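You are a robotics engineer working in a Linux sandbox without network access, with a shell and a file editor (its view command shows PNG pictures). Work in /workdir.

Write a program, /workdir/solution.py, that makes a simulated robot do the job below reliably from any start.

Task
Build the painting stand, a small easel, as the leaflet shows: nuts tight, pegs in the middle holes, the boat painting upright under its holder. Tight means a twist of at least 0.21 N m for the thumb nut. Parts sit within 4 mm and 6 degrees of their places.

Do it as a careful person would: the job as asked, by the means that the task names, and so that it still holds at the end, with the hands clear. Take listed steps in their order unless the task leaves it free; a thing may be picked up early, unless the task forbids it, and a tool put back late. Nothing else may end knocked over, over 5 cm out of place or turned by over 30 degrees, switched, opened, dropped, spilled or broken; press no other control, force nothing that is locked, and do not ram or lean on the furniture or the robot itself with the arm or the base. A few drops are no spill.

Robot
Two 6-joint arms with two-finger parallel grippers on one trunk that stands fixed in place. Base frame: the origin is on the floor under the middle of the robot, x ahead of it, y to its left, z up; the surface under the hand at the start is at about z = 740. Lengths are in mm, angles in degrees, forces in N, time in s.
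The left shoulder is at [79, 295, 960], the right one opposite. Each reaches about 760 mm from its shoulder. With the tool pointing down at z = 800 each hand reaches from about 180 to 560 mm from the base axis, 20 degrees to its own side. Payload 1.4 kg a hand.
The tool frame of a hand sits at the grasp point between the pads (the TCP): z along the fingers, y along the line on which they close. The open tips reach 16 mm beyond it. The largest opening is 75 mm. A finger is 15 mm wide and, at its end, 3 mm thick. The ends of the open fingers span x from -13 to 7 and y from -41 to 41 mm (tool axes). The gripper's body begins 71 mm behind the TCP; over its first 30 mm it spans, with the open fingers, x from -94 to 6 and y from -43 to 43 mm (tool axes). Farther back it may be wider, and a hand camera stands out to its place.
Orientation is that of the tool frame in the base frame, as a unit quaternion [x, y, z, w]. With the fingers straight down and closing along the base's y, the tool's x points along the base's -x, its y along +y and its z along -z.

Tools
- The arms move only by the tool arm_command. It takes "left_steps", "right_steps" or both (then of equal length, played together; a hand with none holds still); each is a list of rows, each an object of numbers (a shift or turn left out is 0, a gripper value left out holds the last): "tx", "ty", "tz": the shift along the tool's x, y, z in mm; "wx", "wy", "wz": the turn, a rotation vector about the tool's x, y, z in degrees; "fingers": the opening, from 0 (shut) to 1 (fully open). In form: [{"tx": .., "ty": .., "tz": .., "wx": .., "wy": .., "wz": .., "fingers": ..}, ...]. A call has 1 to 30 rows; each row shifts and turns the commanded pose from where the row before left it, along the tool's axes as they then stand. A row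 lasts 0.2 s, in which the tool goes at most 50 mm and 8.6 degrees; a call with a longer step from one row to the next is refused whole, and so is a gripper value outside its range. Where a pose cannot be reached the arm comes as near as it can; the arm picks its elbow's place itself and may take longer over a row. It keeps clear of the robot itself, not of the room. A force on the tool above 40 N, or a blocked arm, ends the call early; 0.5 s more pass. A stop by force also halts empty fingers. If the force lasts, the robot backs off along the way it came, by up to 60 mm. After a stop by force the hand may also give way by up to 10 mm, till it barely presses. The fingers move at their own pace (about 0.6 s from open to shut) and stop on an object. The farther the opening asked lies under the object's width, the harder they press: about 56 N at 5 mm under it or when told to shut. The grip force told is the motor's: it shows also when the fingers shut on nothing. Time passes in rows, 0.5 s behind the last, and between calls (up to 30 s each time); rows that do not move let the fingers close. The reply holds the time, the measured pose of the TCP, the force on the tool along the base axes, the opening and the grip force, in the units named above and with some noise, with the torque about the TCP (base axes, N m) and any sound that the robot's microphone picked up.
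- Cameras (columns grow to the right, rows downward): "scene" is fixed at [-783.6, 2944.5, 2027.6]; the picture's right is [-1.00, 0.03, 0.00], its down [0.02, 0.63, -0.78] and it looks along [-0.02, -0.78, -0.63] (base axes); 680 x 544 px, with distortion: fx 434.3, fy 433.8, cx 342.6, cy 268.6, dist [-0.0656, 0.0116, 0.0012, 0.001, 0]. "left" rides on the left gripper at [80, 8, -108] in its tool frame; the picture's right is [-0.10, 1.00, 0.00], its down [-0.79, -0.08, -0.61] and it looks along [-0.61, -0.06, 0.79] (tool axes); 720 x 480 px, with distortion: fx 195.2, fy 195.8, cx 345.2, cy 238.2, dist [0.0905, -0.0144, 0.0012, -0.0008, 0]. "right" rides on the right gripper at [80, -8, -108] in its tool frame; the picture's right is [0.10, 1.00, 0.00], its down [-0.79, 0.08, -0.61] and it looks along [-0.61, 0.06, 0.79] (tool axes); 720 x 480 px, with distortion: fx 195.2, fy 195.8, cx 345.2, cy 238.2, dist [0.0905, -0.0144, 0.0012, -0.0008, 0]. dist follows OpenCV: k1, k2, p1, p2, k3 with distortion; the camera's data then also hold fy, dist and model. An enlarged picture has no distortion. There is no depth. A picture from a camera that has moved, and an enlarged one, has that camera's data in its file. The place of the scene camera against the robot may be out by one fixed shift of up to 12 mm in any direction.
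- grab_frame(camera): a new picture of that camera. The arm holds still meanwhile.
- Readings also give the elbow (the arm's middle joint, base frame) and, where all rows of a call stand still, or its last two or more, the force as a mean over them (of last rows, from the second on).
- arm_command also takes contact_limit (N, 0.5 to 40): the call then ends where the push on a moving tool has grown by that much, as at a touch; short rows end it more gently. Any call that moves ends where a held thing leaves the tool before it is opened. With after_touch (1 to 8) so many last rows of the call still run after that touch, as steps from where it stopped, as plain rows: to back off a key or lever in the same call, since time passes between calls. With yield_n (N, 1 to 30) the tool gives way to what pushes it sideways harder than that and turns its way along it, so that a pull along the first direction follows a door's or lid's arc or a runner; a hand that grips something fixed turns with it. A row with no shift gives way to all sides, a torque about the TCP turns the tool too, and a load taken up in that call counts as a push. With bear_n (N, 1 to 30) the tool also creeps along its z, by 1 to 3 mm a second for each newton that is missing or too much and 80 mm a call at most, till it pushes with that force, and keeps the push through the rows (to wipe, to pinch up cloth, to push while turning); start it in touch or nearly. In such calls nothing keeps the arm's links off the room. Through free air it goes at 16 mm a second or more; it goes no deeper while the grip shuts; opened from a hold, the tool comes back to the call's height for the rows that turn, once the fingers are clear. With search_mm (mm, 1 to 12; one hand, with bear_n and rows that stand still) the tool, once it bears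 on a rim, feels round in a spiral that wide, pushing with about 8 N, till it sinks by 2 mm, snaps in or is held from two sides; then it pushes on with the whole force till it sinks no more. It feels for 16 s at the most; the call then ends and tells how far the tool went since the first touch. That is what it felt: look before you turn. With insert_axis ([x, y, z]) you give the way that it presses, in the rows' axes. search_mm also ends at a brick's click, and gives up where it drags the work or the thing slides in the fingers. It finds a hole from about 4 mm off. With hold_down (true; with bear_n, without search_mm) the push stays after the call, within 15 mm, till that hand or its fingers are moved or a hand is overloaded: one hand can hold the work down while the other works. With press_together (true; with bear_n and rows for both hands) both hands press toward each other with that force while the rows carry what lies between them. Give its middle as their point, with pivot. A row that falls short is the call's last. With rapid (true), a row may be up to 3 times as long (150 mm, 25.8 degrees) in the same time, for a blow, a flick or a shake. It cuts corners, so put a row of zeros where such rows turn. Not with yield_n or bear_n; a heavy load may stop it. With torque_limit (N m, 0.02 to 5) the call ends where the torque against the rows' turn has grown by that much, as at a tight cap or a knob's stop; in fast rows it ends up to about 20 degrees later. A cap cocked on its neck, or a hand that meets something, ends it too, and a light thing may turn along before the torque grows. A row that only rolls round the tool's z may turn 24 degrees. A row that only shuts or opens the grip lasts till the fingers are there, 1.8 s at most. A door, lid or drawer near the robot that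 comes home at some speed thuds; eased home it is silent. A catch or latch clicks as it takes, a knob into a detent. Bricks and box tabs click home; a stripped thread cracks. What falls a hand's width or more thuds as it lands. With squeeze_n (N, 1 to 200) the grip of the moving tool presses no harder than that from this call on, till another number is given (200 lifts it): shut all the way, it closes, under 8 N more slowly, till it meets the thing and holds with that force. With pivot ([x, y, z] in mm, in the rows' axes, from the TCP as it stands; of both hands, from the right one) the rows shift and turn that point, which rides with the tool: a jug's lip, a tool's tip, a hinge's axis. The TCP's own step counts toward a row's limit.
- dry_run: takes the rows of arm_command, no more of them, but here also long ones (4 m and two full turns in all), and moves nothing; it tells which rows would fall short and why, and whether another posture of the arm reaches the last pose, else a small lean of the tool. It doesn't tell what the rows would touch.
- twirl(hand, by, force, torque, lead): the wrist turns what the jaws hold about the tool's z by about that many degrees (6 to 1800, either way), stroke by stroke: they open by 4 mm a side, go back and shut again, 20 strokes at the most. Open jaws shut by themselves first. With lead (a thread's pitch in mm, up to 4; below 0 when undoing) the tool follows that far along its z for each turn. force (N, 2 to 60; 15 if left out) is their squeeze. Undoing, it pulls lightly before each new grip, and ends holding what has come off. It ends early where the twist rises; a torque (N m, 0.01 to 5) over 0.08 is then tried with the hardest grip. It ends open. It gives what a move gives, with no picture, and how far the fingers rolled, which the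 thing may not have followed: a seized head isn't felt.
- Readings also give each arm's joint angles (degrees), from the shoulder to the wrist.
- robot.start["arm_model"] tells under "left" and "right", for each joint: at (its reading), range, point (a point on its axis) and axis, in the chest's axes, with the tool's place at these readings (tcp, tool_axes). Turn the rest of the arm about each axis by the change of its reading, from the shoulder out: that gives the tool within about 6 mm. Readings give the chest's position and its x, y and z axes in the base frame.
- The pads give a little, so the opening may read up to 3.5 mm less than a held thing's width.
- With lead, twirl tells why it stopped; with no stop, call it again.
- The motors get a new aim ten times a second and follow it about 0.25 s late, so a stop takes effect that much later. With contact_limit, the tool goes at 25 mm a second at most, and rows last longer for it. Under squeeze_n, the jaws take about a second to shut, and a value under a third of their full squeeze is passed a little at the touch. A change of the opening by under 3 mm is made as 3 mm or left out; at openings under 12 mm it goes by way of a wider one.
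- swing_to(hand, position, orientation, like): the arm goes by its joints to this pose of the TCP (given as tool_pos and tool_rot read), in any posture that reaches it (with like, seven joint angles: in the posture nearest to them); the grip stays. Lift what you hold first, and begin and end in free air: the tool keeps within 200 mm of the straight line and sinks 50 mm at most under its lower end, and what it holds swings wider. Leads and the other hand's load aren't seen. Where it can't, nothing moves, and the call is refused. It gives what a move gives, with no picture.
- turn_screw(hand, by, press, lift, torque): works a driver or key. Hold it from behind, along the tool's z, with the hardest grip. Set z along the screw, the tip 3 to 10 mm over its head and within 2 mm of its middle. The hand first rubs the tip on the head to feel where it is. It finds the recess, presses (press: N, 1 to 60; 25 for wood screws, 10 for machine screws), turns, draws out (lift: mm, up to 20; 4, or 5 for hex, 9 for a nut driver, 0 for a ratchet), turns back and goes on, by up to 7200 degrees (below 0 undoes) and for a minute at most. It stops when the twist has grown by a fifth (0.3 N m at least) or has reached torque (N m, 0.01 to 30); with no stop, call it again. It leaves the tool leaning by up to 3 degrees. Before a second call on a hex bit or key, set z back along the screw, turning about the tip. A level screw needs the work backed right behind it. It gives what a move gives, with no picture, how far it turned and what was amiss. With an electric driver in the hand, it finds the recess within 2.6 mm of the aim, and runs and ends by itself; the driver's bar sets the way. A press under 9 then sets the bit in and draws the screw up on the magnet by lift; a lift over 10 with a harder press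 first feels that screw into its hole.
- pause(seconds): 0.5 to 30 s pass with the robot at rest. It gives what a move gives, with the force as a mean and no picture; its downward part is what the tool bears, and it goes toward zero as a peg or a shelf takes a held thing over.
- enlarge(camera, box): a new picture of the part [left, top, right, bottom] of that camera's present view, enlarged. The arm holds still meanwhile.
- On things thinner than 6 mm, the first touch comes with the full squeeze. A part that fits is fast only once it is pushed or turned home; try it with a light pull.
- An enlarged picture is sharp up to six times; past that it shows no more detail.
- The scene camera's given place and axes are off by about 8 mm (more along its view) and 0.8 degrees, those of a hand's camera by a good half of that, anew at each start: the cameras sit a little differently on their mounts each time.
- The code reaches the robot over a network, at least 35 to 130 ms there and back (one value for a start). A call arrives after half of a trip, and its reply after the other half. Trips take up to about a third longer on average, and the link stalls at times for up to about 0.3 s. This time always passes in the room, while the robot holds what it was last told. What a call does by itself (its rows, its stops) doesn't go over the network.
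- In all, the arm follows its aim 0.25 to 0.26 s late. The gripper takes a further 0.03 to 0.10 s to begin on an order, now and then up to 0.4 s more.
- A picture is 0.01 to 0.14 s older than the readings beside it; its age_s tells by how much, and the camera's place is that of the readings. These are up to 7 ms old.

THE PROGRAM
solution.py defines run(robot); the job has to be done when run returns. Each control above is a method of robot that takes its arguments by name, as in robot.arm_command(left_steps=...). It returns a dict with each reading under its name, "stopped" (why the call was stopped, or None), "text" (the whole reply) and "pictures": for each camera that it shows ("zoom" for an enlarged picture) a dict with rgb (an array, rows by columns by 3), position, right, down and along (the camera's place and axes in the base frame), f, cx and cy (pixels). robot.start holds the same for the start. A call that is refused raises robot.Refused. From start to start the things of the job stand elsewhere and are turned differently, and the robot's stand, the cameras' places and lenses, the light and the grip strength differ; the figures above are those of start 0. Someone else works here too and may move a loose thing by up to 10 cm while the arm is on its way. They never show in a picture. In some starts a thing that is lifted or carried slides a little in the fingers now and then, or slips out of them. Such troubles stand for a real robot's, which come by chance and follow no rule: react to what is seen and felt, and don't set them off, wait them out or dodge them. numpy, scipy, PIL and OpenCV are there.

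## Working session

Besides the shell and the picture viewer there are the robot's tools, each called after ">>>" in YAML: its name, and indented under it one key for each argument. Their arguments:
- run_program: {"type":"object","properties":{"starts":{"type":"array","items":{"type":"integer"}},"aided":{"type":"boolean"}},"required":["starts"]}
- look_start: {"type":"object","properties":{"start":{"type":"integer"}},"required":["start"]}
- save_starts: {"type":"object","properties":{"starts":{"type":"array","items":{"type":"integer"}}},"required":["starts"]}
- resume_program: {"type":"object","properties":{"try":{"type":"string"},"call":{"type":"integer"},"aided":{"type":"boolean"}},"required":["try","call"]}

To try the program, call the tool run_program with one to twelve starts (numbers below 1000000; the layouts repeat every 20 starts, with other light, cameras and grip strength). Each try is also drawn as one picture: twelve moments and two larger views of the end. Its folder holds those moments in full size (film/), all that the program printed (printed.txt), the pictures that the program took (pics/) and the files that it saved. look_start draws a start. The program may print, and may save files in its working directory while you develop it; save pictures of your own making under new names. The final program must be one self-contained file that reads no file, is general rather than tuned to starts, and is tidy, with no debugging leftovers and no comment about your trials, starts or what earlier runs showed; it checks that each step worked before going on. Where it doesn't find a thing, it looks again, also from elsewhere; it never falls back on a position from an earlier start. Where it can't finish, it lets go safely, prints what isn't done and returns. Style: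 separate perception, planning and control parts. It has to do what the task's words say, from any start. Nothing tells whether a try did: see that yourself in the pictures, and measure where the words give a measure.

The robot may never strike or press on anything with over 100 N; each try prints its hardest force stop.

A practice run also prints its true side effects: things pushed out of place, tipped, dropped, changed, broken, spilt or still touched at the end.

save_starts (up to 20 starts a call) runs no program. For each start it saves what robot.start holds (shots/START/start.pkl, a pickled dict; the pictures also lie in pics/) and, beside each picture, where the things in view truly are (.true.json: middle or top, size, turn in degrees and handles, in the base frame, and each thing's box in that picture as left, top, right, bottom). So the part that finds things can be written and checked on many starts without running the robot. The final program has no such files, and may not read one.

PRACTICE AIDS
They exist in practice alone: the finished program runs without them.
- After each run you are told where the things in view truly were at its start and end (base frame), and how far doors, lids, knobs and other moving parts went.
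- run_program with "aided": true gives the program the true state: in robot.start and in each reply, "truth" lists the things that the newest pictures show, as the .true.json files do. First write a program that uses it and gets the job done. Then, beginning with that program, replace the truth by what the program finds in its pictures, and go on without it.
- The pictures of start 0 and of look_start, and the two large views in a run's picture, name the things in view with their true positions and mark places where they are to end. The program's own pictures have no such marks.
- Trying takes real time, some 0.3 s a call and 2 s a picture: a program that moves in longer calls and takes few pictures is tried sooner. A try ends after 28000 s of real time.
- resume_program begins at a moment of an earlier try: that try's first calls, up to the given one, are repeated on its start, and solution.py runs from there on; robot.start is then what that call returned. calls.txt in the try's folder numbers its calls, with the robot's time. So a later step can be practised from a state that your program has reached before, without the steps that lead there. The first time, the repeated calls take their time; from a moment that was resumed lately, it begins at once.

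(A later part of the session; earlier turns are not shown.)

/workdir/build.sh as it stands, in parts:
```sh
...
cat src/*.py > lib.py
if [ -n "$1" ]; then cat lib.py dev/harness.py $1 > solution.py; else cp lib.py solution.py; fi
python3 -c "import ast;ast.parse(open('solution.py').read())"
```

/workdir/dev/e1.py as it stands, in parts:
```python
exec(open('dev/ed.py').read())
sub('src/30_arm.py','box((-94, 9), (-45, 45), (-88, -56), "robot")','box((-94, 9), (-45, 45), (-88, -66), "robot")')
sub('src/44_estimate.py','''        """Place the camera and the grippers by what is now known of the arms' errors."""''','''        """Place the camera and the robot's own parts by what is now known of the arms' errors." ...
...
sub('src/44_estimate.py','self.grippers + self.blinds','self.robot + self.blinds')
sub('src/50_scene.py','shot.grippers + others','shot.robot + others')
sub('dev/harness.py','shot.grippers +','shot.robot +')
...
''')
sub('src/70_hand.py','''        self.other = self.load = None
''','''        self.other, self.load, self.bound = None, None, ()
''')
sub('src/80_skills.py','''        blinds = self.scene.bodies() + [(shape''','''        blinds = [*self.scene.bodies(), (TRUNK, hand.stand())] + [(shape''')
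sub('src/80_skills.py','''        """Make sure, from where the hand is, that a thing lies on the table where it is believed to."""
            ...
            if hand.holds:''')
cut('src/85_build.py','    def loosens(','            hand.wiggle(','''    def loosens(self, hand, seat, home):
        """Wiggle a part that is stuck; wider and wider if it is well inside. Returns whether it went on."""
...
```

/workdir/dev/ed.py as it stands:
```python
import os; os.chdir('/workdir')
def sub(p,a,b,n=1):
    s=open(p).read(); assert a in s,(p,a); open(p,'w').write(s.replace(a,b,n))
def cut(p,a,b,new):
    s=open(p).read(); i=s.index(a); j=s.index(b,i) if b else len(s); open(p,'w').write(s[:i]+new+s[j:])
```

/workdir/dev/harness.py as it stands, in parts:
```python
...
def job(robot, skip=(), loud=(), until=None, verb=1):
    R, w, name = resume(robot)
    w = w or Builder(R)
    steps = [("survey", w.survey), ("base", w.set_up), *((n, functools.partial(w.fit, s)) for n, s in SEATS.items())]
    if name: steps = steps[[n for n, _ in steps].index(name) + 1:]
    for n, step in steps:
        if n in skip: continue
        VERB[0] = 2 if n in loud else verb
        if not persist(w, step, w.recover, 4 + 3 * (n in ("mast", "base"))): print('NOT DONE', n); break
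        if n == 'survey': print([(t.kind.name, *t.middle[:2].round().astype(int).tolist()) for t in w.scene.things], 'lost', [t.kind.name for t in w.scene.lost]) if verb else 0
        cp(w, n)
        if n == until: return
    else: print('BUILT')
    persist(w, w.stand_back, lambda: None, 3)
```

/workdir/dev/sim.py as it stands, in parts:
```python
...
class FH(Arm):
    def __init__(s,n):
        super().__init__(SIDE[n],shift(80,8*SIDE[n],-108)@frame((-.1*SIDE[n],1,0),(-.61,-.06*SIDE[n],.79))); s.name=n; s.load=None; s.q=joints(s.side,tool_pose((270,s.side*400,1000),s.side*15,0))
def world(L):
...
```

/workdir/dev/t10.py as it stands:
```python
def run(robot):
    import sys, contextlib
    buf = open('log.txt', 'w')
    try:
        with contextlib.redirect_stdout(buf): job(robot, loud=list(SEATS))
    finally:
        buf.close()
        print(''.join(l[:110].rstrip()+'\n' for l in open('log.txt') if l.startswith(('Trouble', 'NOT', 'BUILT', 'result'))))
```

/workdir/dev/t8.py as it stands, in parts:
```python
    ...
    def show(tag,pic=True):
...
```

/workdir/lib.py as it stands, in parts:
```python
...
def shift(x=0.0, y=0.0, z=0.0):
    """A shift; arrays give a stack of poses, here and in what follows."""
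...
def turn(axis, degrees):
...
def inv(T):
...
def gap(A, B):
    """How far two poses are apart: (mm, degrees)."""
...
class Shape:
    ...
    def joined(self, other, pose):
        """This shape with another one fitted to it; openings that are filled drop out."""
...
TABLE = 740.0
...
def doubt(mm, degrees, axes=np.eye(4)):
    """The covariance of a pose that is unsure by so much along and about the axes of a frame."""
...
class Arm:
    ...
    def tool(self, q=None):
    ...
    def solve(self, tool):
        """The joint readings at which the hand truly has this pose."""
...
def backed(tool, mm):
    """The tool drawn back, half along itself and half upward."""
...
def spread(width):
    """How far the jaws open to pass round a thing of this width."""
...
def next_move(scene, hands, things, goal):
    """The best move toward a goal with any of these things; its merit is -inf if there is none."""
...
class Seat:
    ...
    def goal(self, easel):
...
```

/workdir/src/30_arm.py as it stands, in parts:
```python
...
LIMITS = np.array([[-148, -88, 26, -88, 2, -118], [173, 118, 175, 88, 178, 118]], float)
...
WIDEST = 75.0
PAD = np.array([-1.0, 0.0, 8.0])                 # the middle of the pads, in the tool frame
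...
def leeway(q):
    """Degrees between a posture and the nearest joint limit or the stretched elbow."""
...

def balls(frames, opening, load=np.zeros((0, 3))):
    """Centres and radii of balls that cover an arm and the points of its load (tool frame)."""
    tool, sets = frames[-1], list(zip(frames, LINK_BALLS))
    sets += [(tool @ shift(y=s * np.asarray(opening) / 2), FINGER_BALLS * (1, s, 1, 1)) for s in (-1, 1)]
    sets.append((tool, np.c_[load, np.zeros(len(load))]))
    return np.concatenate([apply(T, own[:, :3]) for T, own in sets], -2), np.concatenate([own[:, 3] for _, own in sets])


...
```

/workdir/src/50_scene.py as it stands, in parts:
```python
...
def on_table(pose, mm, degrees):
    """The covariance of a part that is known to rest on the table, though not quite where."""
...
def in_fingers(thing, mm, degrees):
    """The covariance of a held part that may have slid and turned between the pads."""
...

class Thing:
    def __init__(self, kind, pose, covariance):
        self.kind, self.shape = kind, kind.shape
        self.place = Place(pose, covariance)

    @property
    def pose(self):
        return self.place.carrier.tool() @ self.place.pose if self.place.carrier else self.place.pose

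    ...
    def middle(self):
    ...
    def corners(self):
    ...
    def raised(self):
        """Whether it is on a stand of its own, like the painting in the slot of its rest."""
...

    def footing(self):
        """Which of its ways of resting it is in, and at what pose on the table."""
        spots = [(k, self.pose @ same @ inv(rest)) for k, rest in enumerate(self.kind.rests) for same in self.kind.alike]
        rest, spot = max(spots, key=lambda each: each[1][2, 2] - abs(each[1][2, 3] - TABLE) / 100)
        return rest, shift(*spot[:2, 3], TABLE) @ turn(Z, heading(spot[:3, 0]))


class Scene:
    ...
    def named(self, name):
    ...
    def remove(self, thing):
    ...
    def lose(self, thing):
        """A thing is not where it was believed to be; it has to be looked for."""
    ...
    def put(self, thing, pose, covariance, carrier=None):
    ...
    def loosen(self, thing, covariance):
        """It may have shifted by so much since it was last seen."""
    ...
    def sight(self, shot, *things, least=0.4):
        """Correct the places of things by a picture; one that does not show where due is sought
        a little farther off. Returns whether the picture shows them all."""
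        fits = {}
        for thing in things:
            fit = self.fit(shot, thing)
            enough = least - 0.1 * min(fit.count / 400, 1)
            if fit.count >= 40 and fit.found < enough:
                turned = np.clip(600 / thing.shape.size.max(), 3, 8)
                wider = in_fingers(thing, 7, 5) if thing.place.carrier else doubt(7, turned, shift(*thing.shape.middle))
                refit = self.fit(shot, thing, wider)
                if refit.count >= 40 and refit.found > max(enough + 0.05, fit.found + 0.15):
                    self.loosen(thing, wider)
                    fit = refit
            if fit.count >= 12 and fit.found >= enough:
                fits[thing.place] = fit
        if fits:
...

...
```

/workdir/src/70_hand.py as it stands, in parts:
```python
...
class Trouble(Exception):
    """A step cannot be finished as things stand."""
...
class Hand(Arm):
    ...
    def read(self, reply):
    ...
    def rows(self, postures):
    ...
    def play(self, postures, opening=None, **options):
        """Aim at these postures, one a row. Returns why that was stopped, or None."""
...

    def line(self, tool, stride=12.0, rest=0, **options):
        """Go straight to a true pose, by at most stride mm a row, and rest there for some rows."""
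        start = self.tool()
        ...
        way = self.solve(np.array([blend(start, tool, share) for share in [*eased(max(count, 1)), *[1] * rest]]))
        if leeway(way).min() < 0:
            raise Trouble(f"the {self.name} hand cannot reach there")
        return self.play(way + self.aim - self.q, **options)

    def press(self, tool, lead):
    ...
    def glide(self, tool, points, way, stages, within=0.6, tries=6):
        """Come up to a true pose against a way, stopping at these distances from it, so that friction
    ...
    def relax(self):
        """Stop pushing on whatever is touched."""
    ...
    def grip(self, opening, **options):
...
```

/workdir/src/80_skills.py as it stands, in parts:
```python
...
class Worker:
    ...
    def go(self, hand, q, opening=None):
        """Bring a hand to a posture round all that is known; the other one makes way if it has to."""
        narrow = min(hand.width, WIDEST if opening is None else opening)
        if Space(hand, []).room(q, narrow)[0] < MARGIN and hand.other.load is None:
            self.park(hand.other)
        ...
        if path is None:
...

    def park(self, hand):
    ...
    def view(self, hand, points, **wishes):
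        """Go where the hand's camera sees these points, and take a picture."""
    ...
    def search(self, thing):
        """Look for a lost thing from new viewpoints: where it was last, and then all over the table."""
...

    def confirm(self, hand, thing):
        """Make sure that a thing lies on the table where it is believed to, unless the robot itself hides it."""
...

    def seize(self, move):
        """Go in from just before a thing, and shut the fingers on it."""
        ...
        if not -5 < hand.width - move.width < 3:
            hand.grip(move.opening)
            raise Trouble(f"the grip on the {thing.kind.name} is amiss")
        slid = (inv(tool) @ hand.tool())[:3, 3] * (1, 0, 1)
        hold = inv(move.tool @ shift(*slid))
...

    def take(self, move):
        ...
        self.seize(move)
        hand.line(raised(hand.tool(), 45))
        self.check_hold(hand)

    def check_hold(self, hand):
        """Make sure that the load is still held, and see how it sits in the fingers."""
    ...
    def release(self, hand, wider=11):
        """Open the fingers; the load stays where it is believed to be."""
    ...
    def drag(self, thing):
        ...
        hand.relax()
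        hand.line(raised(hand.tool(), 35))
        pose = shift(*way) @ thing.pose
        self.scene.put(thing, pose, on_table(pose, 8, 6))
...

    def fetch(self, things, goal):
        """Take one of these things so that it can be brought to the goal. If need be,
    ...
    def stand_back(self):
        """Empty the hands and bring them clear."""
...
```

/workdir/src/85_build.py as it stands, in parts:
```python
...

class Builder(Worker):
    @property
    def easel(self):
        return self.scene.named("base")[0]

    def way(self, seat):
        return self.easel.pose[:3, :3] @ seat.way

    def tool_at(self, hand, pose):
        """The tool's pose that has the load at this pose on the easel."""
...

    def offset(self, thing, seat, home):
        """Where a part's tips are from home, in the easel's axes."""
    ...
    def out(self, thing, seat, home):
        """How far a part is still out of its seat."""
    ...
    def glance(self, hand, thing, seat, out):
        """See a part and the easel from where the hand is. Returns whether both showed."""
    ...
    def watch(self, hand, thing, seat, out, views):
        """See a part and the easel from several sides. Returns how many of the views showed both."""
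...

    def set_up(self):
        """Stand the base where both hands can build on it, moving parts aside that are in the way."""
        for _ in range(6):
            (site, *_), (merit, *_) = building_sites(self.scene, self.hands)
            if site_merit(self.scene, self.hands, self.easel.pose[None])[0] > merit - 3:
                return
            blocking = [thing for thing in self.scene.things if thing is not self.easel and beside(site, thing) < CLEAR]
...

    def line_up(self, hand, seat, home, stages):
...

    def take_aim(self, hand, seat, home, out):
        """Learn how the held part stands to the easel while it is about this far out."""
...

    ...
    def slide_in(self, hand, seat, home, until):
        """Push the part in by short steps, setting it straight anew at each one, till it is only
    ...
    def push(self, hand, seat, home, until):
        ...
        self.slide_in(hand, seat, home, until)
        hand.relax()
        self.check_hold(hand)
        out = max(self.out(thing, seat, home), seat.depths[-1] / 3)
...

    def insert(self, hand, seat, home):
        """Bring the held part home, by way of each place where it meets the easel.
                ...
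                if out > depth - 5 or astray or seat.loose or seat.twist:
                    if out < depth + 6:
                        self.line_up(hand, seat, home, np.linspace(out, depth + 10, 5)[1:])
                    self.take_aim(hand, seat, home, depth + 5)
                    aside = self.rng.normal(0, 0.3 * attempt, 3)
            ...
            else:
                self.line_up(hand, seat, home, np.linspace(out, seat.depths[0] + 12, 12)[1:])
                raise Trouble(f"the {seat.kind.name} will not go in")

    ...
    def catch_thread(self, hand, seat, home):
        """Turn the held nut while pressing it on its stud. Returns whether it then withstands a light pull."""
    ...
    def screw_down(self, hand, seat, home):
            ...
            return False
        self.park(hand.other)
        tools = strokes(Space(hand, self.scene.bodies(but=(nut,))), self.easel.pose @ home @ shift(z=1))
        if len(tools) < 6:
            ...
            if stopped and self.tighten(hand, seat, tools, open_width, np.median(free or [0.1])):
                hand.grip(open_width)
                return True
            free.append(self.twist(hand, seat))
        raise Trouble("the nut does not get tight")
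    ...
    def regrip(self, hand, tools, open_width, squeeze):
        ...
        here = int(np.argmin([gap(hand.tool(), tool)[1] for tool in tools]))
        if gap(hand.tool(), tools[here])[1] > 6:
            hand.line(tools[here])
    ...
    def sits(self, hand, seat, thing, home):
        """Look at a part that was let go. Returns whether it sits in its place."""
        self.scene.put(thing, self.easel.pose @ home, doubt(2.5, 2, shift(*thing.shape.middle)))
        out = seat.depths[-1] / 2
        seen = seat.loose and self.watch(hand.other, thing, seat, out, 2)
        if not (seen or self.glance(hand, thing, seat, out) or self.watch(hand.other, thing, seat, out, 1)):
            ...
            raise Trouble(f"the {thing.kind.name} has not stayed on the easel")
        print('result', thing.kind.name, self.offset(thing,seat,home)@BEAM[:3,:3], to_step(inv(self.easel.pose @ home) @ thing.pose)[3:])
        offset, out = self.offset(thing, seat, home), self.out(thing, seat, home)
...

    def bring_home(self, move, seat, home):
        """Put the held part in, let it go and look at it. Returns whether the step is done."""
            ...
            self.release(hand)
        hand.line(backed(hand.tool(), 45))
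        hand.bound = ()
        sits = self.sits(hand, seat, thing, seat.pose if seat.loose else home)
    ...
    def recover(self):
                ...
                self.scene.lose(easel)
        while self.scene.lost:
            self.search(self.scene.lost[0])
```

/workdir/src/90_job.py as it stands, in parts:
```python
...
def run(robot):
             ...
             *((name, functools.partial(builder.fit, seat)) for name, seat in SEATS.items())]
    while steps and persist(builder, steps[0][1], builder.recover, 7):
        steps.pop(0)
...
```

>>> run_program:
  starts: [3,7]

```text
start 3: the program ran to its end; ended at 1559 s after 888 calls; force stops 0; side effects: none; picture: runs/041_start3/film.png
truly, at the start (base frame, mm): easel base middle [413.0, 52.0, 775.0], turned -91.0 degrees; easel upright middle [325.0, 309.0, 749.0], turned -5.0 degrees; ledge peg middle [446.0, -153.0, 758.0], turned -121.0 degrees; easel upright middle [392.0, 344.0, 749.0], turned -5.0 degrees; ledge peg middle [414.0, -205.0, 758.0], turned -121.0 degrees; easel mast middle [242.0, 322.0, 746.0], turned -5.0 degrees; cross rail middle [464.0, 332.0, 747.0], turned -100.0 degrees; canvas ledge middle [556.0, 336.0, 755.0], turned -88.0 degrees; canvas holder middle [328.0, -379.0, 751.0], turned -25.0 degrees; boat painting middle [564.0, -225.0, 836.0], turned -88.0 degrees; thumb nut middle [277.0, -128.0, 747.0], turned 91.0 degrees; thumb nut middle [486.0, -305.0, 747.0], turned 173.0 degrees; peg rest middle [426.0, -176.0, 749.0], turned -121.0 degrees; slotted rest middle [564.0, -225.0, 755.0], turned -88.0 degrees
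truly, at the end (base frame, mm): easel base middle [372.0, 74.0, 775.0], turned -97.0 degrees; easel upright middle [360.0, -25.0, 871.0], turned 83.0 degrees; ledge peg middle [326.0, -20.0, 843.0], turned -101.0 degrees; easel upright middle [383.0, 173.0, 871.0], turned 83.0 degrees; ledge peg middle [349.0, 178.0, 843.0], turned -93.0 degrees; easel mast middle [379.0, 73.0, 920.0], turned -97.0 degrees; cross rail middle [385.0, 72.0, 962.0], turned -97.0 degrees; canvas ledge middle [335.0, 79.0, 856.0], turned -97.0 degrees; canvas holder middle [386.0, 73.0, 1042.0], turned -97.0 degrees; boat painting middle [361.0, 75.0, 950.0], turned -97.0 degrees; thumb nut middle [398.0, 172.0, 976.0], turned 170.0 degrees; thumb nut middle [374.0, -27.0, 976.0], turned 144.0 degrees; peg rest middle [424.0, -176.0, 749.0], turned -121.0 degrees; slotted rest middle [581.0, -225.0, 755.0], turned -101.0 degrees
result upright [ 0.3 -1.5  1.2] [-0.7 -0.  -0. ]
result upright [1.6 0.1 0.9] [-0.8  0.1 -0. ]
Trouble: the rail has slipped out of the fingers
result rail [ 1.5 -0.8  1.2] [ 0.4 -1.4  0.1]
result nut [ 0.1 -0.9 -0.1] [-0.8  0.3  0.1]
result nut [-1.1 -0.2  0.2] [ 0.2 -0.5  0. ]
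result mast [0.9 0.5 0.9] [ 0.2 -0.  -0.2]
result peg [ 2.3  1.5 -0.7] [-0.8  0.7 -0. ]
result peg [-2.4  2.9 -0.6] [ 2.2 -1.7  0. ]
result ledge [-1.5  0.6 -0.9] [ 3.2 -0.3  0.1]
Trouble: the right hand cannot reach there
result painting [ 0.   0.3 -1. ] [0.7 0.3 0.9]
result holder [ 0.2 -0.  -1.6] [-3.  -0.5 -2. ]
BUILT

start 7: the program ran to its end; ended at 882 s after 467 calls; force stops 3, the hardest at 41 N; side effects: none; picture: runs/041_start7/film.png
truly, at the start (base frame, mm): easel base middle [308.0, -38.0, 775.0], turned 78.0 degrees; easel upright middle [275.0, 268.0, 749.0], turned -3.0 degrees; ledge peg middle [318.0, -265.0, 758.0], turned -74.0 degrees; easel upright middle [361.0, 325.0, 749.0], turned 8.0 degrees; ledge peg middle [335.0, -324.0, 758.0], turned -74.0 degrees; easel mast middle [220.0, 314.0, 746.0], turned 0.0 degrees; cross rail middle [523.0, 155.0, 747.0], turned -81.0 degrees; canvas ledge middle [429.0, 284.0, 755.0], turned -90.0 degrees; canvas holder middle [409.0, -427.0, 751.0], turned -64.0 degrees; boat painting middle [548.0, -203.0, 836.0], turned -118.0 degrees; thumb nut middle [232.0, -259.0, 747.0], turned -56.0 degrees; thumb nut middle [256.0, -399.0, 747.0], turned -107.0 degrees; peg rest middle [323.0, -296.0, 749.0], turned -74.0 degrees; slotted rest middle [548.0, -203.0, 755.0], turned -118.0 degrees
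truly, at the end (base frame, mm): easel base middle [329.0, -30.0, 775.0], turned -89.0 degrees; easel upright middle [467.0, -11.0, 755.0], turned 5.0 degrees; ledge peg middle [318.0, -265.0, 758.0], turned -74.0 degrees; easel upright middle [331.0, -130.0, 871.0], turned 91.0 degrees; ledge peg middle [335.0, -324.0, 758.0], turned -74.0 degrees; easel mast middle [220.0, 314.0, 746.0], turned 0.0 degrees; cross rail middle [491.0, 75.0, 858.0], turned -105.0 degrees; canvas ledge middle [429.0, 284.0, 755.0], turned -90.0 degrees; canvas holder middle [409.0, -427.0, 751.0], turned -64.0 degrees; boat painting middle [548.0, -203.0, 836.0], turned -118.0 degrees; thumb nut middle [495.0, 91.0, 758.0], turned -15.0 degrees; thumb nut middle [256.0, -399.0, 747.0], turned -107.0 degrees; peg rest middle [323.0, -296.0, 749.0], turned -74.0 degrees; slotted rest middle [548.0, -203.0, 755.0], turned -118.0 degrees
result upright [0.3 0.  1.2] [-0.3 -0.   0.4]
result upright [ 0.4 -0.2  3. ] [-0.3 -0.3 -0.2]
result rail [ 1.6 -0.6 -0.7] [ 0.4  0.3 -0.1]
Trouble: the left hand cannot reach there
result nut [21.8 13.2 -1.1] [-6.  -1.8  1.4]
Trouble: the left hand cannot reach there
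Trouble: the nut has slipped out of the fingers
Trouble: the nut is not to be found
NOT DONE left nut
```

```bash
cd /workdir; awk '/CP right upright/{f=1} f' runs/041_start7/log.txt | head -90 | cut -c1-150
```

```text
CP right upright call=135 t=224
[135] take rail left m=8.8 last=True at [497. 211. 761.] z=[ 1. -3. -9.] w=24.0 skew=0
  s23 l rail 0.49/184 [ 0.  -0.8  0.6 -0.2 -0.   0.2] x0 
  colours 0.72
  s24 l rail* 0.51/166 [-1.1  0.3 -0.2  0.2  0.1 -0.1] x0 
  width 23.0
  s25 l rail* 0.41/165 [ 0.2  0.   0.1 -0.1 -0.1  0. ] x0 
  s26 l base 0.67/291 [ 1.2  1.3  1.5 -0.1  0.1  0.2] rail* 0.42/157 [ 0.   0.1 -0.1 -0.1 -0.  -0. ] x1 
  s27 r base 0.55/487 [-1.9  1.9 -0.3 -0.1 -0.1  0.4] rail* 0.80/193 [ 1.6 -1.9 -0.6 -0.4  0.   0.3] x4 
  s28 r base 0.63/334 [-1.6  0.  -0.1 -0.1  0.3  0. ] rail* 0.75/163 [ 1.  -1.7  0.3 -0.2 -0.4  0.2] x4 
    [ 0.5 -0.3 19.5] 0 [2.  2.2 1.9]
    [ 0.1 -0.3 17.6] 0 [0.9 1.1 0.6]
    [ 0.1  0.  14.8] 0 [1.6 1.7 1.9]
    [-0.5  0.2  9.2] 0 [-1.9 -0.9 -1.5]
    [-1.5  1.5  1.6] 0 [-3.3 -4.4 -2.7]
    [ 0.8 -0.4  0.5] 0 [1.4 3.1 2. ]
    [ 0.5 -0.9 -0.1] 2 [-0.5 -0.2  1.4]
    [ 0.2 -1.9 -0.8] 4 [-1.3 -1.   2.3]
    [-0.3 -1.8 -1.2] 5 [-0.5 -0.8  2. ]
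  s29 l rail* 0.48/142 [-0.4  0.2 -0.1  0.1  0.1  0.1] x0 
  s30 l base 0.64/339 [ 0.1 -1.2 -0.3  0.5  0.   0. ] rail* 0.49/133 [ 0.1  0.1  0.1 -0.  -0.  -0. ] x1 
  pushed 0.0 
  s31 l base 0.59/374 [-1.   3.   0.  -0.3 -0.1  0.2] rail 0.49/162 [-0.4 -2.9 -0.3  0.8  0.4  0.1] x5 
result rail [ 1.6 -0.6 -0.7] [ 0.4  0.3 -0.1]
CP rail call=173 t=280
[173] take nut left m=5.7 last=True at [ 223. -252.  760.] z=[-0. -4. -9.] w=28.0 skew=0
  s32 l nut 0.87/103 [-0.2 -1.2 -0.8 -0.6  0.2 -0.9] x1 
  s33 l nut* 0.90/87 [-0.1 -0.6 -0.2 -0.3  0.6 -0. ] x0 
  width 26.5
  s34 l nut* 0.86/87 [0.  0.3 0.2 0.3 0.  0. ] x0 
  s35 l base 0.53/663 [-0.1 -0.8  0.2  0.1  0.3 -0.1] nut* 0.91/79 [-0.  -0.2 -0.1 -0.1  0.   0.1] x1 
  s36 l base 0.61/400 [ 0.1  0.7 -1.  -0.1 -0.2 -0.1] nut* 0.87/80 [-0.   0.2  0.1  0.   0.1  0.1] x1 
    [-0.1  0.1  7.5] 0 [1.7 0.9 2.2]
    [-0.3 -1.   6.8] 0 [-4.5 -2.8 -4. ]
    [ 0.3 -1.7  6.5] 2 [0.8 0.5 3.3]
    [ 0.2 -1.8  6. ] 4 [-1.1 -0.3  3.9]
  s37 l nut* 0.88/87 [-0.  -0.1 -0.1 -0.3  0.1 -0. ] x0 
  s38 l base 0.63/249 [ 0.3 -1.2 -0.3  0.  -0.  -0.1] nut* 0.88/87 [-0. -0. -0.  0.  0.  0.] x0 
  pushed 7.2 
  s39 l base 0.53/666 [-0.5 -0.3  1.2 -0.1  0.3  0.2] nut* 0.92/78 [ 0.  -0.3 -0.2  0.3 -0.2  0.1] x2 
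  s40 l base 0.48/671 [ 0.3  0.3  1.  -0.1  0.3 -0.1] nut* 0.90/78 [ 0.1  0.6  0.4 -0.8 -0.4  0.1] x5 
   pull 5.5 7.4 -1.34956244970855
    [-1.3 -0.8  6.3] 0 [0.2 0.3 0.7]
    [-2.  -1.2  4.4] 2 [ 0.7 -1.1  0.4]
    [-1.2 -1.4  4.3] 1 [ 0.5 -0.6  2.1]
    [-1.7 -1.7  4. ] 3 [-0.3 -0.3  1.9]
    [-1.7 -1.8  3.7] 4 [-0.  -0.7  4. ]
  s41 l base 0.52/615 [-1.3 -0.6 -0.1 -0.  -0.3 -0.1] nut 0.90/108 [ 1.8 -1.3  0.4 -0.5  0.2 -0. ] x2 
  [316] stopped: stopped in row 4 (left hand): the torque grew by the amount asked; the commanded pose is now the measured one
   twists 0.1 [0.0, 0.12, 0.15, 0.17, 0.23, 0.3, 0.48]
Trouble: the left hand cannot reach there
  s42 r base 0.67/741 [ 2.5  1.6  0.   0.3 -0.4 -0. ] x3 
[333] take nut left m=8.7 last=True at [322.  87. 995.] z=[  2.  -2. -10.] w=28.0 skew=0
  s43 l nut 0.82/101 [-0.2 -0.1 -5.7 -0.3 -0.3 -2.6] x17 
  s44 l nut* 0.90/88 [-0.2  0.4 -2.2 -1.6 -1.2 -0.3] x1 
  width 26.5
  s45 l nut* 0.89/84 [ 0.  -0.1 -0.2  3.7  2.1 -0.3] x2 
  s46 l base 0.12/655 [ 1.2 -7.9 -4.3 -1.9  1.  -0.2] base 0.25/691 [ -6.9 -12.5  -9.1  -0.9   1.8   0.9] nut* 0.81/71 [ 0.  -0.2  1.8  2.5  1.   0.1]
  [357] stopped: stopped in row 3 (left hand): the force on the tool passed its limit at 41 N (the readings are from after the stop); the commanded po
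  s47 l base 0.37/437 [ 2.  -3.7 -1.  -0.7 -0.8 -0.4] nut* 0.84/68 [0.1 0.1 3.4 0.2 0.5 0.2] x20 
  [363] stopped: stopped in row 4 (left hand): the force on the tool passed its limit at 41 N (the readings are from after the stop); the commanded po
  [369] stopped: stopped in row 2 (left hand): the force on the tool passed its limit at 41 N (the readings are from after the stop); the commanded po
    [ 5.5  2.7 23.4] 0 [-1.4  1.1 -1.7]
    [ 6.9  3.4 11.8] 0 [ 2.9  3.1 -0.4]
    [6.7 3.5 2.9] 0 [ 2.2  3.2 -0.3]
    [ 7.4  2.6 -1.7] 0 [1.6 2.7 2.7]
  s48 l nut* 0.83/90 [ -0.7   1.4   1.3 -10.7  -6.8   0.4] x19 
  s49 l base 0.39/240 [4.4 2.5 0.7 0.8 0.6 0.8] nut* 0.83/90 [ 0.1 -0.1 -0.2 -0.3 -0.7  0.4] x9 
  pushed -2.1 
  s50 l base 0.47/665 [-1.7 -0.6 -0.   0.4 -0.  -0.5] nut* 0.58/85 [-0.1  0.5  1.4 -1.6 -1.  -0.1] x13 
  s51 l base 0.49/630 [  0.4 -10.    1.4   0.   -0.4  -1.9] nut* 0.58/84 [-0.1  0.2  0.4 -1.5 -1.  -0.1] x35 
   pull -0.2 1.1 -1.7588776485120157
  s52 l base 0.47/695 [ 0.4  1.9 -1.2  0.4  0.  -0.3] nut 0.81/98 [-1.8 -9.2 -2.3  1.  -4.2  0.3] x16 
  s53 l base 0.49/733 [-0.8  3.1  0.1 -0.1  0.1  0.1] nut 0.17/116 [-4.4 -2.2  5.4  1.1  1.5  0.3] nut 0.83/105 [-10.5 -24.   -0.6  -6.   -1.9   1.7] 
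result nut [21.8 13.2 -1.1] [-6.  -1.8  1.4]
  s54 l nut* 0.82/93 [-0.4  0.9  1.   0.6 -0.3  0.3] x0 
  s55 l base 0.45/637 [ 1.1 -4.8  0.4 -0.5  0.1 -0.2] nut* 0.28/93 [-0.1  0.6 -0.1 -0.2 -0.4  0. ] nut* 0.65/98 [  0.5  -0.8  -0.3 -14.1  -8.1  -0. ] 
Trouble: the left hand cannot reach there
[419] put_away
  [420] stopped: stopped in row 15 (left hand): the held thing left the tool; the commanded pose is now the measured one
Trouble: the nut has slipped out of the fingers
  s56 r base 0.57/750 [-0.1  3.1  0.2  0.3  0.  -0.2] x3 
[425] search nut[480. 250. 813.]
Trouble: the nut is not to be found
NOT DONE left nut
```

View /workdir/runs/041_start3/film.png

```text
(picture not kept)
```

```bash
cd /workdir; awk '/CP ledge/{f=1} f' runs/041_start3/log.txt | head -90 | cut -c1-150
```

```text
CP ledge call=769 t=1356
[769] take painting right m=8.7 last=True at [ 553. -277.  894.] z=[ 1.  6. -8.] w=16.0 skew=8
  s111 r painting 0.14/160 [ 2.7 -5.  -1.5  0.2 -0.   0.6] painting 0.51/188 [11.   8.9  8.9  0.4  2.5  3. ] x6 
Trouble: the right hand cannot reach there
  s112 l base 0.49/889 [-0.8 -2.   1.6 -0.2 -0.3  0. ] x7 
[779] take painting right m=5.4 last=True at [ 564. -289.  900.] z=[ 1.  7. -7.] w=16.0 skew=16
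  s113 r painting 0.61/180 [-6.8 -1.5 -5.  -0.7 -1.8  0.2] x15 
  s114 r painting* 0.76/102 [-1.3 -0.3 -0.6 -0.4  0.6  0.3] x1 
  width 15.2
  s115 r painting* 0.68/100 [-2.   0.1 -1.5  0.  -1.2 -0.2] x1 
  s116 r base 0.45/597 [ 0.2  2.   0.7 -0.6 -0.1 -0.6] painting* 0.75/131 [-0.2  0.2  0.   0.1 -0.  -0.2] x5 
  s117 l base 0.32/936 [ 1.  -2.5 -0.8  0.1 -0.2  0.2] painting* 0.37/156 [ 0.7 -1.  -2.2 -0.2 -0.6 -1. ] x5 
  s118 l base 0.37/846 [-2.2 -0.7  0.3  0.3  0.3  0.6] painting* 0.65/224 [-1.1 -0.5 -0.1  0.   0.3  0.9] x10 
    [ 0.1 -0.3  9.5] 0 [-0.1 -0.3 -0. ]
    [ 0.8 -0.6  4. ] 0 [-0.6  1.5 -0.1]
    [ 0.5 -0.9  0.1] 0 [-1.7  2.   0.7]
    [-2.3 -0.6 -0.5] 0 [-1.   2.4  2. ]
    [-2.2 -1.  -1.1] 2 [-1.   1.6  3.7]
    [-1.6 -1.2 -1.3] 3 [-0.8  0.5  4.8]
  s119 r painting* 0.54/88 [0.4 0.2 0.7 0.1 0.2 0. ] x0 
  s120 r base 0.43/762 [ 0.1 -0.1 -0.4 -0.4 -0.1  0. ] painting* 0.57/111 [0.  0.  0.4 0.  0.3 0. ] x1 
  pushed -0.4 
  s121 l base 0.41/933 [ 0.4  0.7  0.2  0.   0.  -0.1] painting 0.67/176 [-0.4 -2.9 -1.5  1.   0.   2.3] x3 
  s122 l base 0.33/930 [-1.9 -0.5 -0.6  0.  -0.4  0.3] painting 0.41/161 [ 0.5  2.3  0.4  0.  -0.2 -0.9] x48 
result painting [ 0.   0.3 -1. ] [0.7 0.3 0.9]
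CP painting call=822 t=1455
[822] take holder right m=10.0 last=False at [ 312. -386.  762.] z=[  0.   0. -10.] w=56.0 skew=0
  s123 r holder 0.75/352 [ 1.2 -0.4  0.5  0.6 -0.1  0.1] x2 
  s124 r holder* 0.71/343 [ 0.1  0.8 -0.1  0.7 -0.2 -0. ] x0 
  width 55.0
  s125 r holder* 0.69/349 [ 0.  -0.   0.1  0.   0.1  0.1] x0 
  s126 r holder 0.72/333 [-0.7 -0.9  0.4  0.5  0.1 -0. ] x1 
[841] take holder right m=8.4 last=True at [ 391. -344.  759.] z=[ 4.  6. -7.] w=52.0 skew=0
  s127 r holder 0.60/276 [ 0.6  0.4  0.9 -0.1  0.3  0.2] x1 
  colours 0.61
  s128 r holder* 0.42/219 [-1.4  0.1  0.7  0.2 -0.2 -0.2] x0 
  width 51.1
  s129 r holder* 0.31/200 [-0.4  0.  -0.1  0.   0.   0. ] holder* 0.31/200 [-0.4  0.  -0.1  0.   0.   0. ] x-1 NO
  s130 r base 0.18/250 [-1.1  0.6  1.3 -0.5 -0.3  0.1] base 0.18/252 [-1.3  0.6  1.1 -0.5 -0.4  0.1] holder* 0.30/128 [-0.8  0.  -0.2  0.1 -0.  -0. ] 
  s131 l base 0.39/293 [ 1.5 -2.2  0.2 -0.7 -0.  -0.4] holder* 0.63/153 [ 4.7 -0.3 -2.2  0.3 -0.2 -0.5] x5 
  s132 l base 0.51/340 [-1.2  0.3 -2.3 -0.4  0.4  0.5] holder* 0.72/138 [-2.1  0.2 -1.4 -0.5  0.2  0.1] x24 
    [-0.2  0.3 38. ] 0 [-0.2  1.2  1.7]
    [ 0.7  0.5 30.3] 0 [-5.4  6.1  6.7]
    [-0.2  0.5 28.9] 0 [-2.3  3.6  4.1]
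    [ 2.7 -1.5 18.1] 2 [ 2.3 -1.8 -2.9]
    [1.4 0.1 4.8] 1 [-1.1  2.8  1.8]
    [ 0.4  0.3 -1.7] 0 [-2.9  2.2  2.7]
    [ 0.1  0.2 -2.3] 0 [-0.6  1.8  3.1]
    [ 0.2 -0.6 -2.9] 2 [-0.9  1.7  5.7]
    [ 0.2 -2.  -3.4] 4 [-0.9  1.8  5.6]
  s133 r holder* 0.35/182 [-2.8  0.3  1.7 -0.2  0.2  0.1] holder* 0.35/182 [-2.8  0.3  1.7 -0.3  0.2  0.1] x-1 NO
  s134 r base 0.39/227 [-1.8 -0.8 -0.5  0.4 -0.7  1.4] holder* 0.32/112 [-3.   0.3  1.6 -0.2  0.2 -0.1] holder* 0.32/112 [-3.1  0.3  1.6 -0.2  0.2 -0.
  s135 l base 0.45/305 [ 0.1  1.7 -0.1  0.4  0.4 -1.1] holder* 0.71/116 [-2.9  2.1  2.   0.  -0.1  0.1] x9 
  pushed -0.9 
  s136 r base 0.17/213 [ 2.   1.2  0.6 -0.5 -0.1 -0.8] base 0.21/145 [ 7.3 -3.4 -3.  -4.8 -1.2 -2. ] holder 0.33/197 [ 3.8  3.1  0.2 -2.8  2.3 -3.6] h
  s137 l base 0.37/293 [-0.3  1.8 -0.4 -0.1  0.9  1.1] holder 0.54/188 [ 1.4  2.2 -1.1 -3.1  0.2 -0.9] x9 
result holder [ 0.2 -0.  -1.6] [-3.  -0.5 -2. ]
CP holder call=884 t=1548
BUILT
```

```bash
cd /workdir; cat > /tmp/e.py <<'E'
exec(open('dev/ed.py').read())
# scene
sub('src/50_scene.py','''                turned = np.clip(600 / thing.shape.size.max(), 3, 8)
                wider = in_fingers(thing, 7, 5) if thing.place.carrier else doubt(7, turned, shift(*thing.shape.middle))
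''','''                wider = astray(thing)
''')
sub('src/50_scene.py','''class Thing:''','''def astray(thing):
    """The covariance of a part that does not show where it is due. Only a small one can lie askew on the table."""
    if thing.place.carrier:
        return in_fingers(thing, 7, 5)
    if thing.aloft:
        return doubt(7, 3, shift(*thing.shape.middle))
    return on_table(thing.pose, 8, 3) + doubt(1.5, min((210 / thing.shape.size.max()) ** 2, 8), shift(*thing.shape.middle))


class Thing:''')
sub('src/50_scene.py','''    def footing(self):''','''    @property
    def aloft(self):
        """Whether it is well off the table, as on the easel."""
        return self.corners[:, 2].min() > TABLE + 16

    def footing(self):''')
# arm
sub('src/30_arm.py','''def balls(frames''','''def reachable(q):
    """The nearest posture that keeps within the joints' limits."""
    return np.clip(q, LIMITS[0] + 1, LIMITS[1] - 1)


def balls(frames''')
sub('src/70_hand.py','''    def line(self, tool, stride=12.0, rest=0, **options):
        """Go straight to a true pose, by at most stride mm a row, and rest there for some rows."""''','''    def line(self, tool, stride=12.0, rest=0, roughly=False):
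        """Go straight to a true pose, by at most stride mm a row, and rest there for some rows;
        roughly is only as near to it as the joints allow."""''')
sub('src/70_hand.py','''        if leeway(way).min() < 0:
            raise Trouble(f"the {self.name} hand cannot reach there")
        return self.play(way + self.aim - self.q, **options)
''','''        if leeway(way).min() < 0 and not roughly:
            raise Trouble(f"the {self.name} hand cannot reach there")
        return self.play(np.clip(way, *LIMITS) + self.aim - self.q)

    def withdraw(self):
        """Draw the open fingers back from what lies between them."""
        self.line(backed(self.tool(), 45), roughly=True)
''')
# skills
sub('src/80_skills.py','''        narrow = min(hand.width, WIDEST if opening is None else opening)
''','''        q, narrow = reachable(q), min(hand.width, WIDEST if opening is None else opening)
''')
sub('src/80_skills.py','''        hand.line(raised(hand.tool(), 45))
''','''        hand.line(raised(hand.tool(), 45), roughly=True)
''')
sub('src/80_skills.py','''        hand.line(backed(hand.tool(), 45))
''','''        hand.withdraw()
''')
sub('src/80_skills.py','''        hand.line(raised(hand.tool(), 35))
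''','''        hand.line(raised(hand.tool(), 35), roughly=True)
''')
sub('src/80_skills.py','''            hand.grip(move.opening)
            raise''','''            hand.grip(move.opening)
            hand.withdraw()
            raise''')
sub('src/80_skills.py','''    def confirm(self, hand, thing):''','''    def inspect(self, thing):
        """Look at a tall thing from the front, and search for it if it does not show."""
        hand = self.hands[int(thing.middle[1] < 0)]
        self.park(hand.other)
        self.scene.loosen(thing, on_table(thing.pose, 4, 2))
        shot = self.view(hand, thing.corners[::len(thing.corners) // 30 + 1], toward=thing.pose[:3, :3] @ (0, -0.7, 1),
                         distance=130 + thing.shape.size.max())
        if shot and not self.scene.sight(shot, thing):
            self.scene.lose(thing)
            self.search(thing)

    def confirm(self, hand, thing):''')
sub('src/80_skills.py','''        for _ in range(6):
            move = next_move(''','''        for _ in range(6):
            if things[0].kind.name == "painting":
                self.inspect(things[0])
            move = next_move(''')
# build
sub('src/85_build.py','''class Builder(Worker):
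    @property''','''class Builder(Worker):
    def __init__(self, robot):
        super().__init__(robot)
        self.move = None                          # the one that last brought a part to the easel
        self.threaded = False                     # whether that is a nut that has caught its thread

    @property''')
sub('src/85_build.py','''    def take_aim(self''','''    def draw_back(self, hand, seat, home, out):
        """Pull the held part straight back till it is at least this far out."""
        mm = out - self.out(hand.load, seat, home)
        if mm > 4:
            hand.glide(hand.tool(), [PAD], self.way(seat), np.linspace(0, mm, int(mm / 15) + 5)[1:], tries=0)

    def take_aim(self''')
sub('src/85_build.py','''                    if out < depth + 6:
                        self.line_up(hand, seat, home, np.linspace(out, depth + 10, 5)[1:])
''','''                    self.draw_back(hand, seat, home, depth + 10)
''')
sub('src/85_build.py','''                self.line_up(hand, seat, home, np.linspace(out, seat.depths[0] + 12, 12)[1:])
''','')
cut('src/85_build.py','''        hand.relax()
        self.slide_in(hand, seat, pose, seat.thread - 5)''','''        self.park(hand.other)
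        tools = strokes''','''        self.threaded = True
        hand.relax()
        self.slide_in(hand, seat, pose, seat.thread - 5)
        hand.relax()
        return True

    def start_nut(self, hand, seat, home):
        """Set the held nut on its stud, again and again till it has caught the thread."""
        for _ in range(8):
            if np.linalg.norm(self.offset(hand.load, seat, home) - seat.thread * seat.way) > 4:
                self.insert(hand, seat, home)
            if self.catch_thread(hand, seat, home):
                return
        raise Trouble("the nut does not catch its thread")

    def screw_down(self, hand, seat, nut, home):
        """Run a started nut down stroke by stroke, and tighten it."""
        self.look_at(hand, nut, seat, seat.thread)
        if np.linalg.norm(self.offset(nut, seat, home) - seat.thread / 2 * seat.way) > 8:
            self.threaded = False
            raise Trouble("the nut has not stayed on its stud")
''')
sub('src/85_build.py','''                hand.grip(open_width)
                return True
''','''                return
''')
sub('src/85_build.py','''    def set_up(self):''','''    def look_at(self, hand, thing, seat, out):
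        """Find a part on the easel that the hand has let go; a loose one is best seen from the front."""
        seen = seat.loose and self.watch(hand.other, thing, seat, out, 2)
        if not (seen or self.glance(hand, thing, seat, out) or self.watch(hand.other, thing, seat, out, 1)):
            self.scene.lose(thing)
            raise Trouble(f"the {thing.kind.name} has not stayed on the easel")

    def set_up(self):''')
cut('src/85_build.py','''        out = seat.depths[-1] / 2
        seen =''','''        print('result''','''        self.look_at(hand, thing, seat, seat.depths[-1] / 2)
''')
cut('src/85_build.py','''    def bring_home(self''','''        while self.scene.lost:''','''    def bring_home(self, move, seat):
        """Put the held part in and let it go. One that will not go in is drawn out again."""
        hand, home = move.hand, move.pose
        tools = [self.tool_at(hand, seat.out(out) @ home) for out in (*np.arange(0, seat.depths[0], 60), seat.depths[0] + 12)]
        hand.bound = hand.solve(np.array([*tools, backed(tools[0], 45)]))
        try:
            self.check_hold(hand)
            (self.start_nut if seat.twist else self.insert)(hand, seat, home)
            move.pick = move.tool = inv(move.thing.place.pose)
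        except Slipped as slip:
            print("Trouble:", slip)
        except Trouble:
            if not self.threaded:
                self.draw_back(hand, seat, home, seat.depths[0] + 12)
                raise
        self.release(hand)

    def come_with_part(self, seat):
        """Come up to a seat with its part. One that was left on the easel is taken
        up again where it is, unless it needs no more pushing in."""
        move = self.move
        if move and move.thing in self.scene.things and move.thing.aloft:
            self.park(move.hand.other)
            self.scene.put(move.thing, self.easel.pose @ move.pose, doubt(0, 0))
            self.go(move.hand, move.hand.solve(backed(move.thing.pose @ move.pick, 45)), spread(move.width))
            if self.sits(move.hand, seat, move.thing, move.pose):
                self.threaded = bool(seat.twist)
            elif not self.threaded:
                self.seize(move)
        else:
            move = self.fetch(self.scene.named(seat.kind.name), seat.goal(self.easel.pose))
            move.pose = inv(self.easel.pose) @ move.pose @ turn(Z, seat.twist)
            self.move, self.threaded = move, False
            self.go(move.hand, move.hand.solve(self.tool_at(move.hand, shift(*seat.entry) @ move.pose)))
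        return move

    def fit(self, seat):
        """Bring a part to its seat and see that it sits there; from then on it is one with the easel."""
        move = self.come_with_part(seat)
        hand, thing, home = move.hand, move.thing, seat.pose if seat.loose else move.pose
        if hand.load:
            self.bring_home(move, seat)
        try:
            if self.threaded:
                self.screw_down(hand, seat, thing, home)
        finally:
            if seat.twist:
                hand.grip(spread(move.width))
            hand.withdraw()
            hand.bound = ()
        if not self.sits(hand, seat, thing, home) or (seat.twist and not self.threaded):
            raise Trouble(f"the {seat.kind.name} does not sit in its place")
        self.scene.remove(thing)
        self.easel.shape = self.easel.shape.joined(thing.shape, home)

    def recover(self):
        """Empty the hands, make sure of where the easel stands, and find what is lost."""
        self.stand_back()
        for easel in self.scene.named("base"):
            self.inspect(easel)
''')
sub('src/90_job.py','builder.recover, 7)','builder.recover, 10)')
sub('dev/harness.py','4 + 3 * (n in ("mast", "base"))','7')
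E
python3 /tmp/e.py; ./build.sh dev/t10.py; grep -n "astray" src/85_build.py; sed -n '/def start_nut/,/def twist/p' src/85_build.py
```

```text
158:        out, astray = self.out(hand.load, seat, home), False
162:                if out > depth - 5 or astray or seat.loose or seat.twist:
171:                astray = until < 10 and np.linalg.norm(self.offset(hand.load, seat, home) - max(out, -2) * seat.way) > 6
172:                print('  pushed',round(out,1),'astray'*int(astray))
173:                if not astray and out < max(until, seat.thread) + SEATED + 4 * (until > 10) + 2 * seat.loose:
    def start_nut(self, hand, seat, home):
        """Set the held nut on its stud, again and again till it has caught the thread."""
        for _ in range(8):
            if np.linalg.norm(self.offset(hand.load, seat, home) - seat.thread * seat.way) > 4:
                self.insert(hand, seat, home)
            if self.catch_thread(hand, seat, home):
                return
        raise Trouble("the nut does not catch its thread")

    def screw_down(self, hand, seat, nut, home):
        """Run a started nut down stroke by stroke, and tighten it."""
        self.look_at(hand, nut, seat, seat.thread)
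        if np.linalg.norm(self.offset(nut, seat, home) - seat.thread / 2 * seat.way) > 8:
            self.threaded = False
            raise Trouble("the nut has not stayed on its stud")
        self.park(hand.other)
        tools = strokes(Space(hand, self.scene.bodies(but=(nut,))), self.easel.pose @ home @ shift(z=1))
        if len(tools) < 6:
            raise Trouble("the nut is out of reach")
        free, open_width = [], hand.opening
        for _ in range(int(440 / len(tools))):
            self.regrip(hand, tools, open_width, 25)
            stopped = hand.play(hand.solve(tools[1:]), torque_limit=SNUG)
            if stopped and self.tighten(hand, seat, tools, open_width, np.median(free or [0.1])):
                return
            free.append(self.twist(hand, seat))
        raise Trouble("the nut does not get tight")

    def twist(self, hand, seat):
```

```bash
cd /workdir; cat > /tmp/e.py <<'E'
exec(open('dev/ed.py').read())
sub('src/50_scene.py','def astray(thing)','def wider_doubt(thing)')
sub('src/50_scene.py','wider = astray(thing)','wider = wider_doubt(thing)')
sub('src/85_build.py','''                raise
        self.release(hand)
''','''                raise
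        self.release(hand)
        if not self.threaded:
            hand.withdraw()
''')
sub('src/85_build.py','''        try:
            if self.threaded:
                self.screw_down(hand, seat, thing, home)
        finally:
            if seat.twist:
                hand.grip(spread(move.width))
            hand.withdraw()
            hand.bound = ()
''','''        if self.threaded:
            try:
                self.screw_down(hand, seat, thing, home)
            finally:
                hand.grip(spread(move.width))
                hand.withdraw()
        hand.bound = ()
''')
sub('src/85_build.py','if gap(hand.tool(), tools[here])[1] > 6:','if max(gap(hand.tool(), tools[here])) > 8:')
E
python3 /tmp/e.py; ./build.sh dev/t10.py; cd dev; sed -i 's/s.name=n; s.load=None;/s.name=n; s.load=None; s.bound=(); s.width=75;/' sim.py; (OMP_NUM_THREADS=1 python3 p2.py 0 1 2 3 4 5 6 7 8 9 & OMP_NUM_THREADS=1 python3 p2.py 10 11 12 13 14 15 16 17 18 19; wait) | sort -n
```

```text
0 7 r13 upr:l8 upr:l8 rai:l9 nut:l6 nut:r4 mas:l7 peg:r11 peg:r10 led:l4 pai:r10@8 hol:r13>r11
1 23 [nut:9]r13 upr:l9 upr:l9>l9 rai:l6 nut:r4 nut:r7 mas:l7 peg:r11>r11 peg:r7 led:l4 pai:r14>r13 hol:r12>r11
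2 8 r13 upr:l8 upr:l9 rai:l9 nut:r4 nut:DRAG[-43. -25.]r4 mas:l7 peg:r11 peg:r11 led:l4 pai:FAIL hol:r12>l11
3 10 l13 upr:l8 upr:l10>l9 rai:l9 nut:l7 nut:r6 mas:l7 peg:r9 peg:r8 led:l4 pai:r7@16 hol:r6
4 6 l12 upr:l9 upr:l9 rai:l9 nut:l4 nut:r6 mas:l7 peg:l8 peg:r9 led:l4 pai:r13 hol:r7
5 6 l13 upr:l8 upr:l10 rai:l6 nut:l4 nut:DRAG[-25.  43.]l4 mas:l7 peg:l11 peg:r11 led:l4 pai:r7@16 hol:r9>l8
6 11 [mast:5][nut:12]l13 upr:l9 upr:l10>l9 rai:l6 nut:r4 nut:r7 mas:l7 peg:l8 peg:r10 led:l4 pai:r5@23>r13 hol:r11
7 15 r10 upr:l7 upr:l7 rai:l9 nut:l5 nut:r6 mas:l7 peg:r10>r9 peg:r9 led:l4 pai:r13 hol:r7
8 5 l13 upr:l7 upr:l7 rai:l8 nut:r5 nut:r6 mas:l6 peg:r9 peg:r11 led:l4 pai:l12 hol:r7
9 9 [nut:12]r13 upr:l9 upr:l9 rai:l8 nut:r6 nut:r7 mas:l7 peg:r10 peg:r11 led:DRAG[-50.   0.]l3 pai:r5@23>l13 hol:r9>r8
10 10 [mast:5]r13 upr:l8 upr:l9 rai:l8 nut:r5 nut:r6 mas:l7 peg:r11 peg:r11 led:l6>l4 pai:r9@16>l13 hol:r8
11 23 l13 upr:l9 upr:l9>l9 rai:l8 nut:l6 nut:r6 mas:l7 peg:r11>r11 peg:r9 led:l7>l5 pai:r13 hol:r13>r11
12 17 r13 upr:l9 upr:l8 rai:l7 nut:l6 nut:r7 mas:l7 peg:r10>r11 peg:r9 led:l4 pai:r11@8 hol:r11
13 9 r11 upr:l9 upr:l8 rai:l8 nut:r6 nut:DRAG[-43.  25.]r5 mas:l7 peg:r11 peg:r11 led:DRAG[-43.  25.]l3 pai:r15>l13 hol:r9>r8
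14 27 l13 upr:l8 upr:l9>l8 rai:l7 nut:r6 nut:r7>r7 mas:l6 peg:r12>l11 peg:r9 led:l6>l4 pai:r15>l13 hol:r9>r8
15 10 l13>r13 upr:l8 upr:l7 rai:l9 nut:r4 nut:r7>r6 mas:l7 peg:r9 peg:r11 led:l4 pai:r11@8 hol:r6
16 22 [rail:10]r14>l13 upr:l9 upr:l10 rai:r7 nut:l8>l7 nut:r6 mas:l7 peg:r12>r10 peg:r9 led:l4 pai:r13 hol:r8>l7
17 22 r13 upr:l9 upr:l6 rai:l7 nut:r6 nut:r4 mas:DRAG[50.  0.]l7 peg:r12>l11 peg:r11 led:l4 pai:r15>l13 hol:r9>r8
18 8 r13 upr:l9 upr:l9 rai:l8 nut:r6 nut:r7 mas:l6 peg:r11 peg:r11 led:l4 pai:r11@8>l13 hol:r12>l11
19 12 r13 upr:l9 upr:l3 rai:l9 nut:l8>l6 nut:r6 mas:l7 peg:r11 peg:l11 led:l6>l5 pai:r13 hol:r13>r11
```

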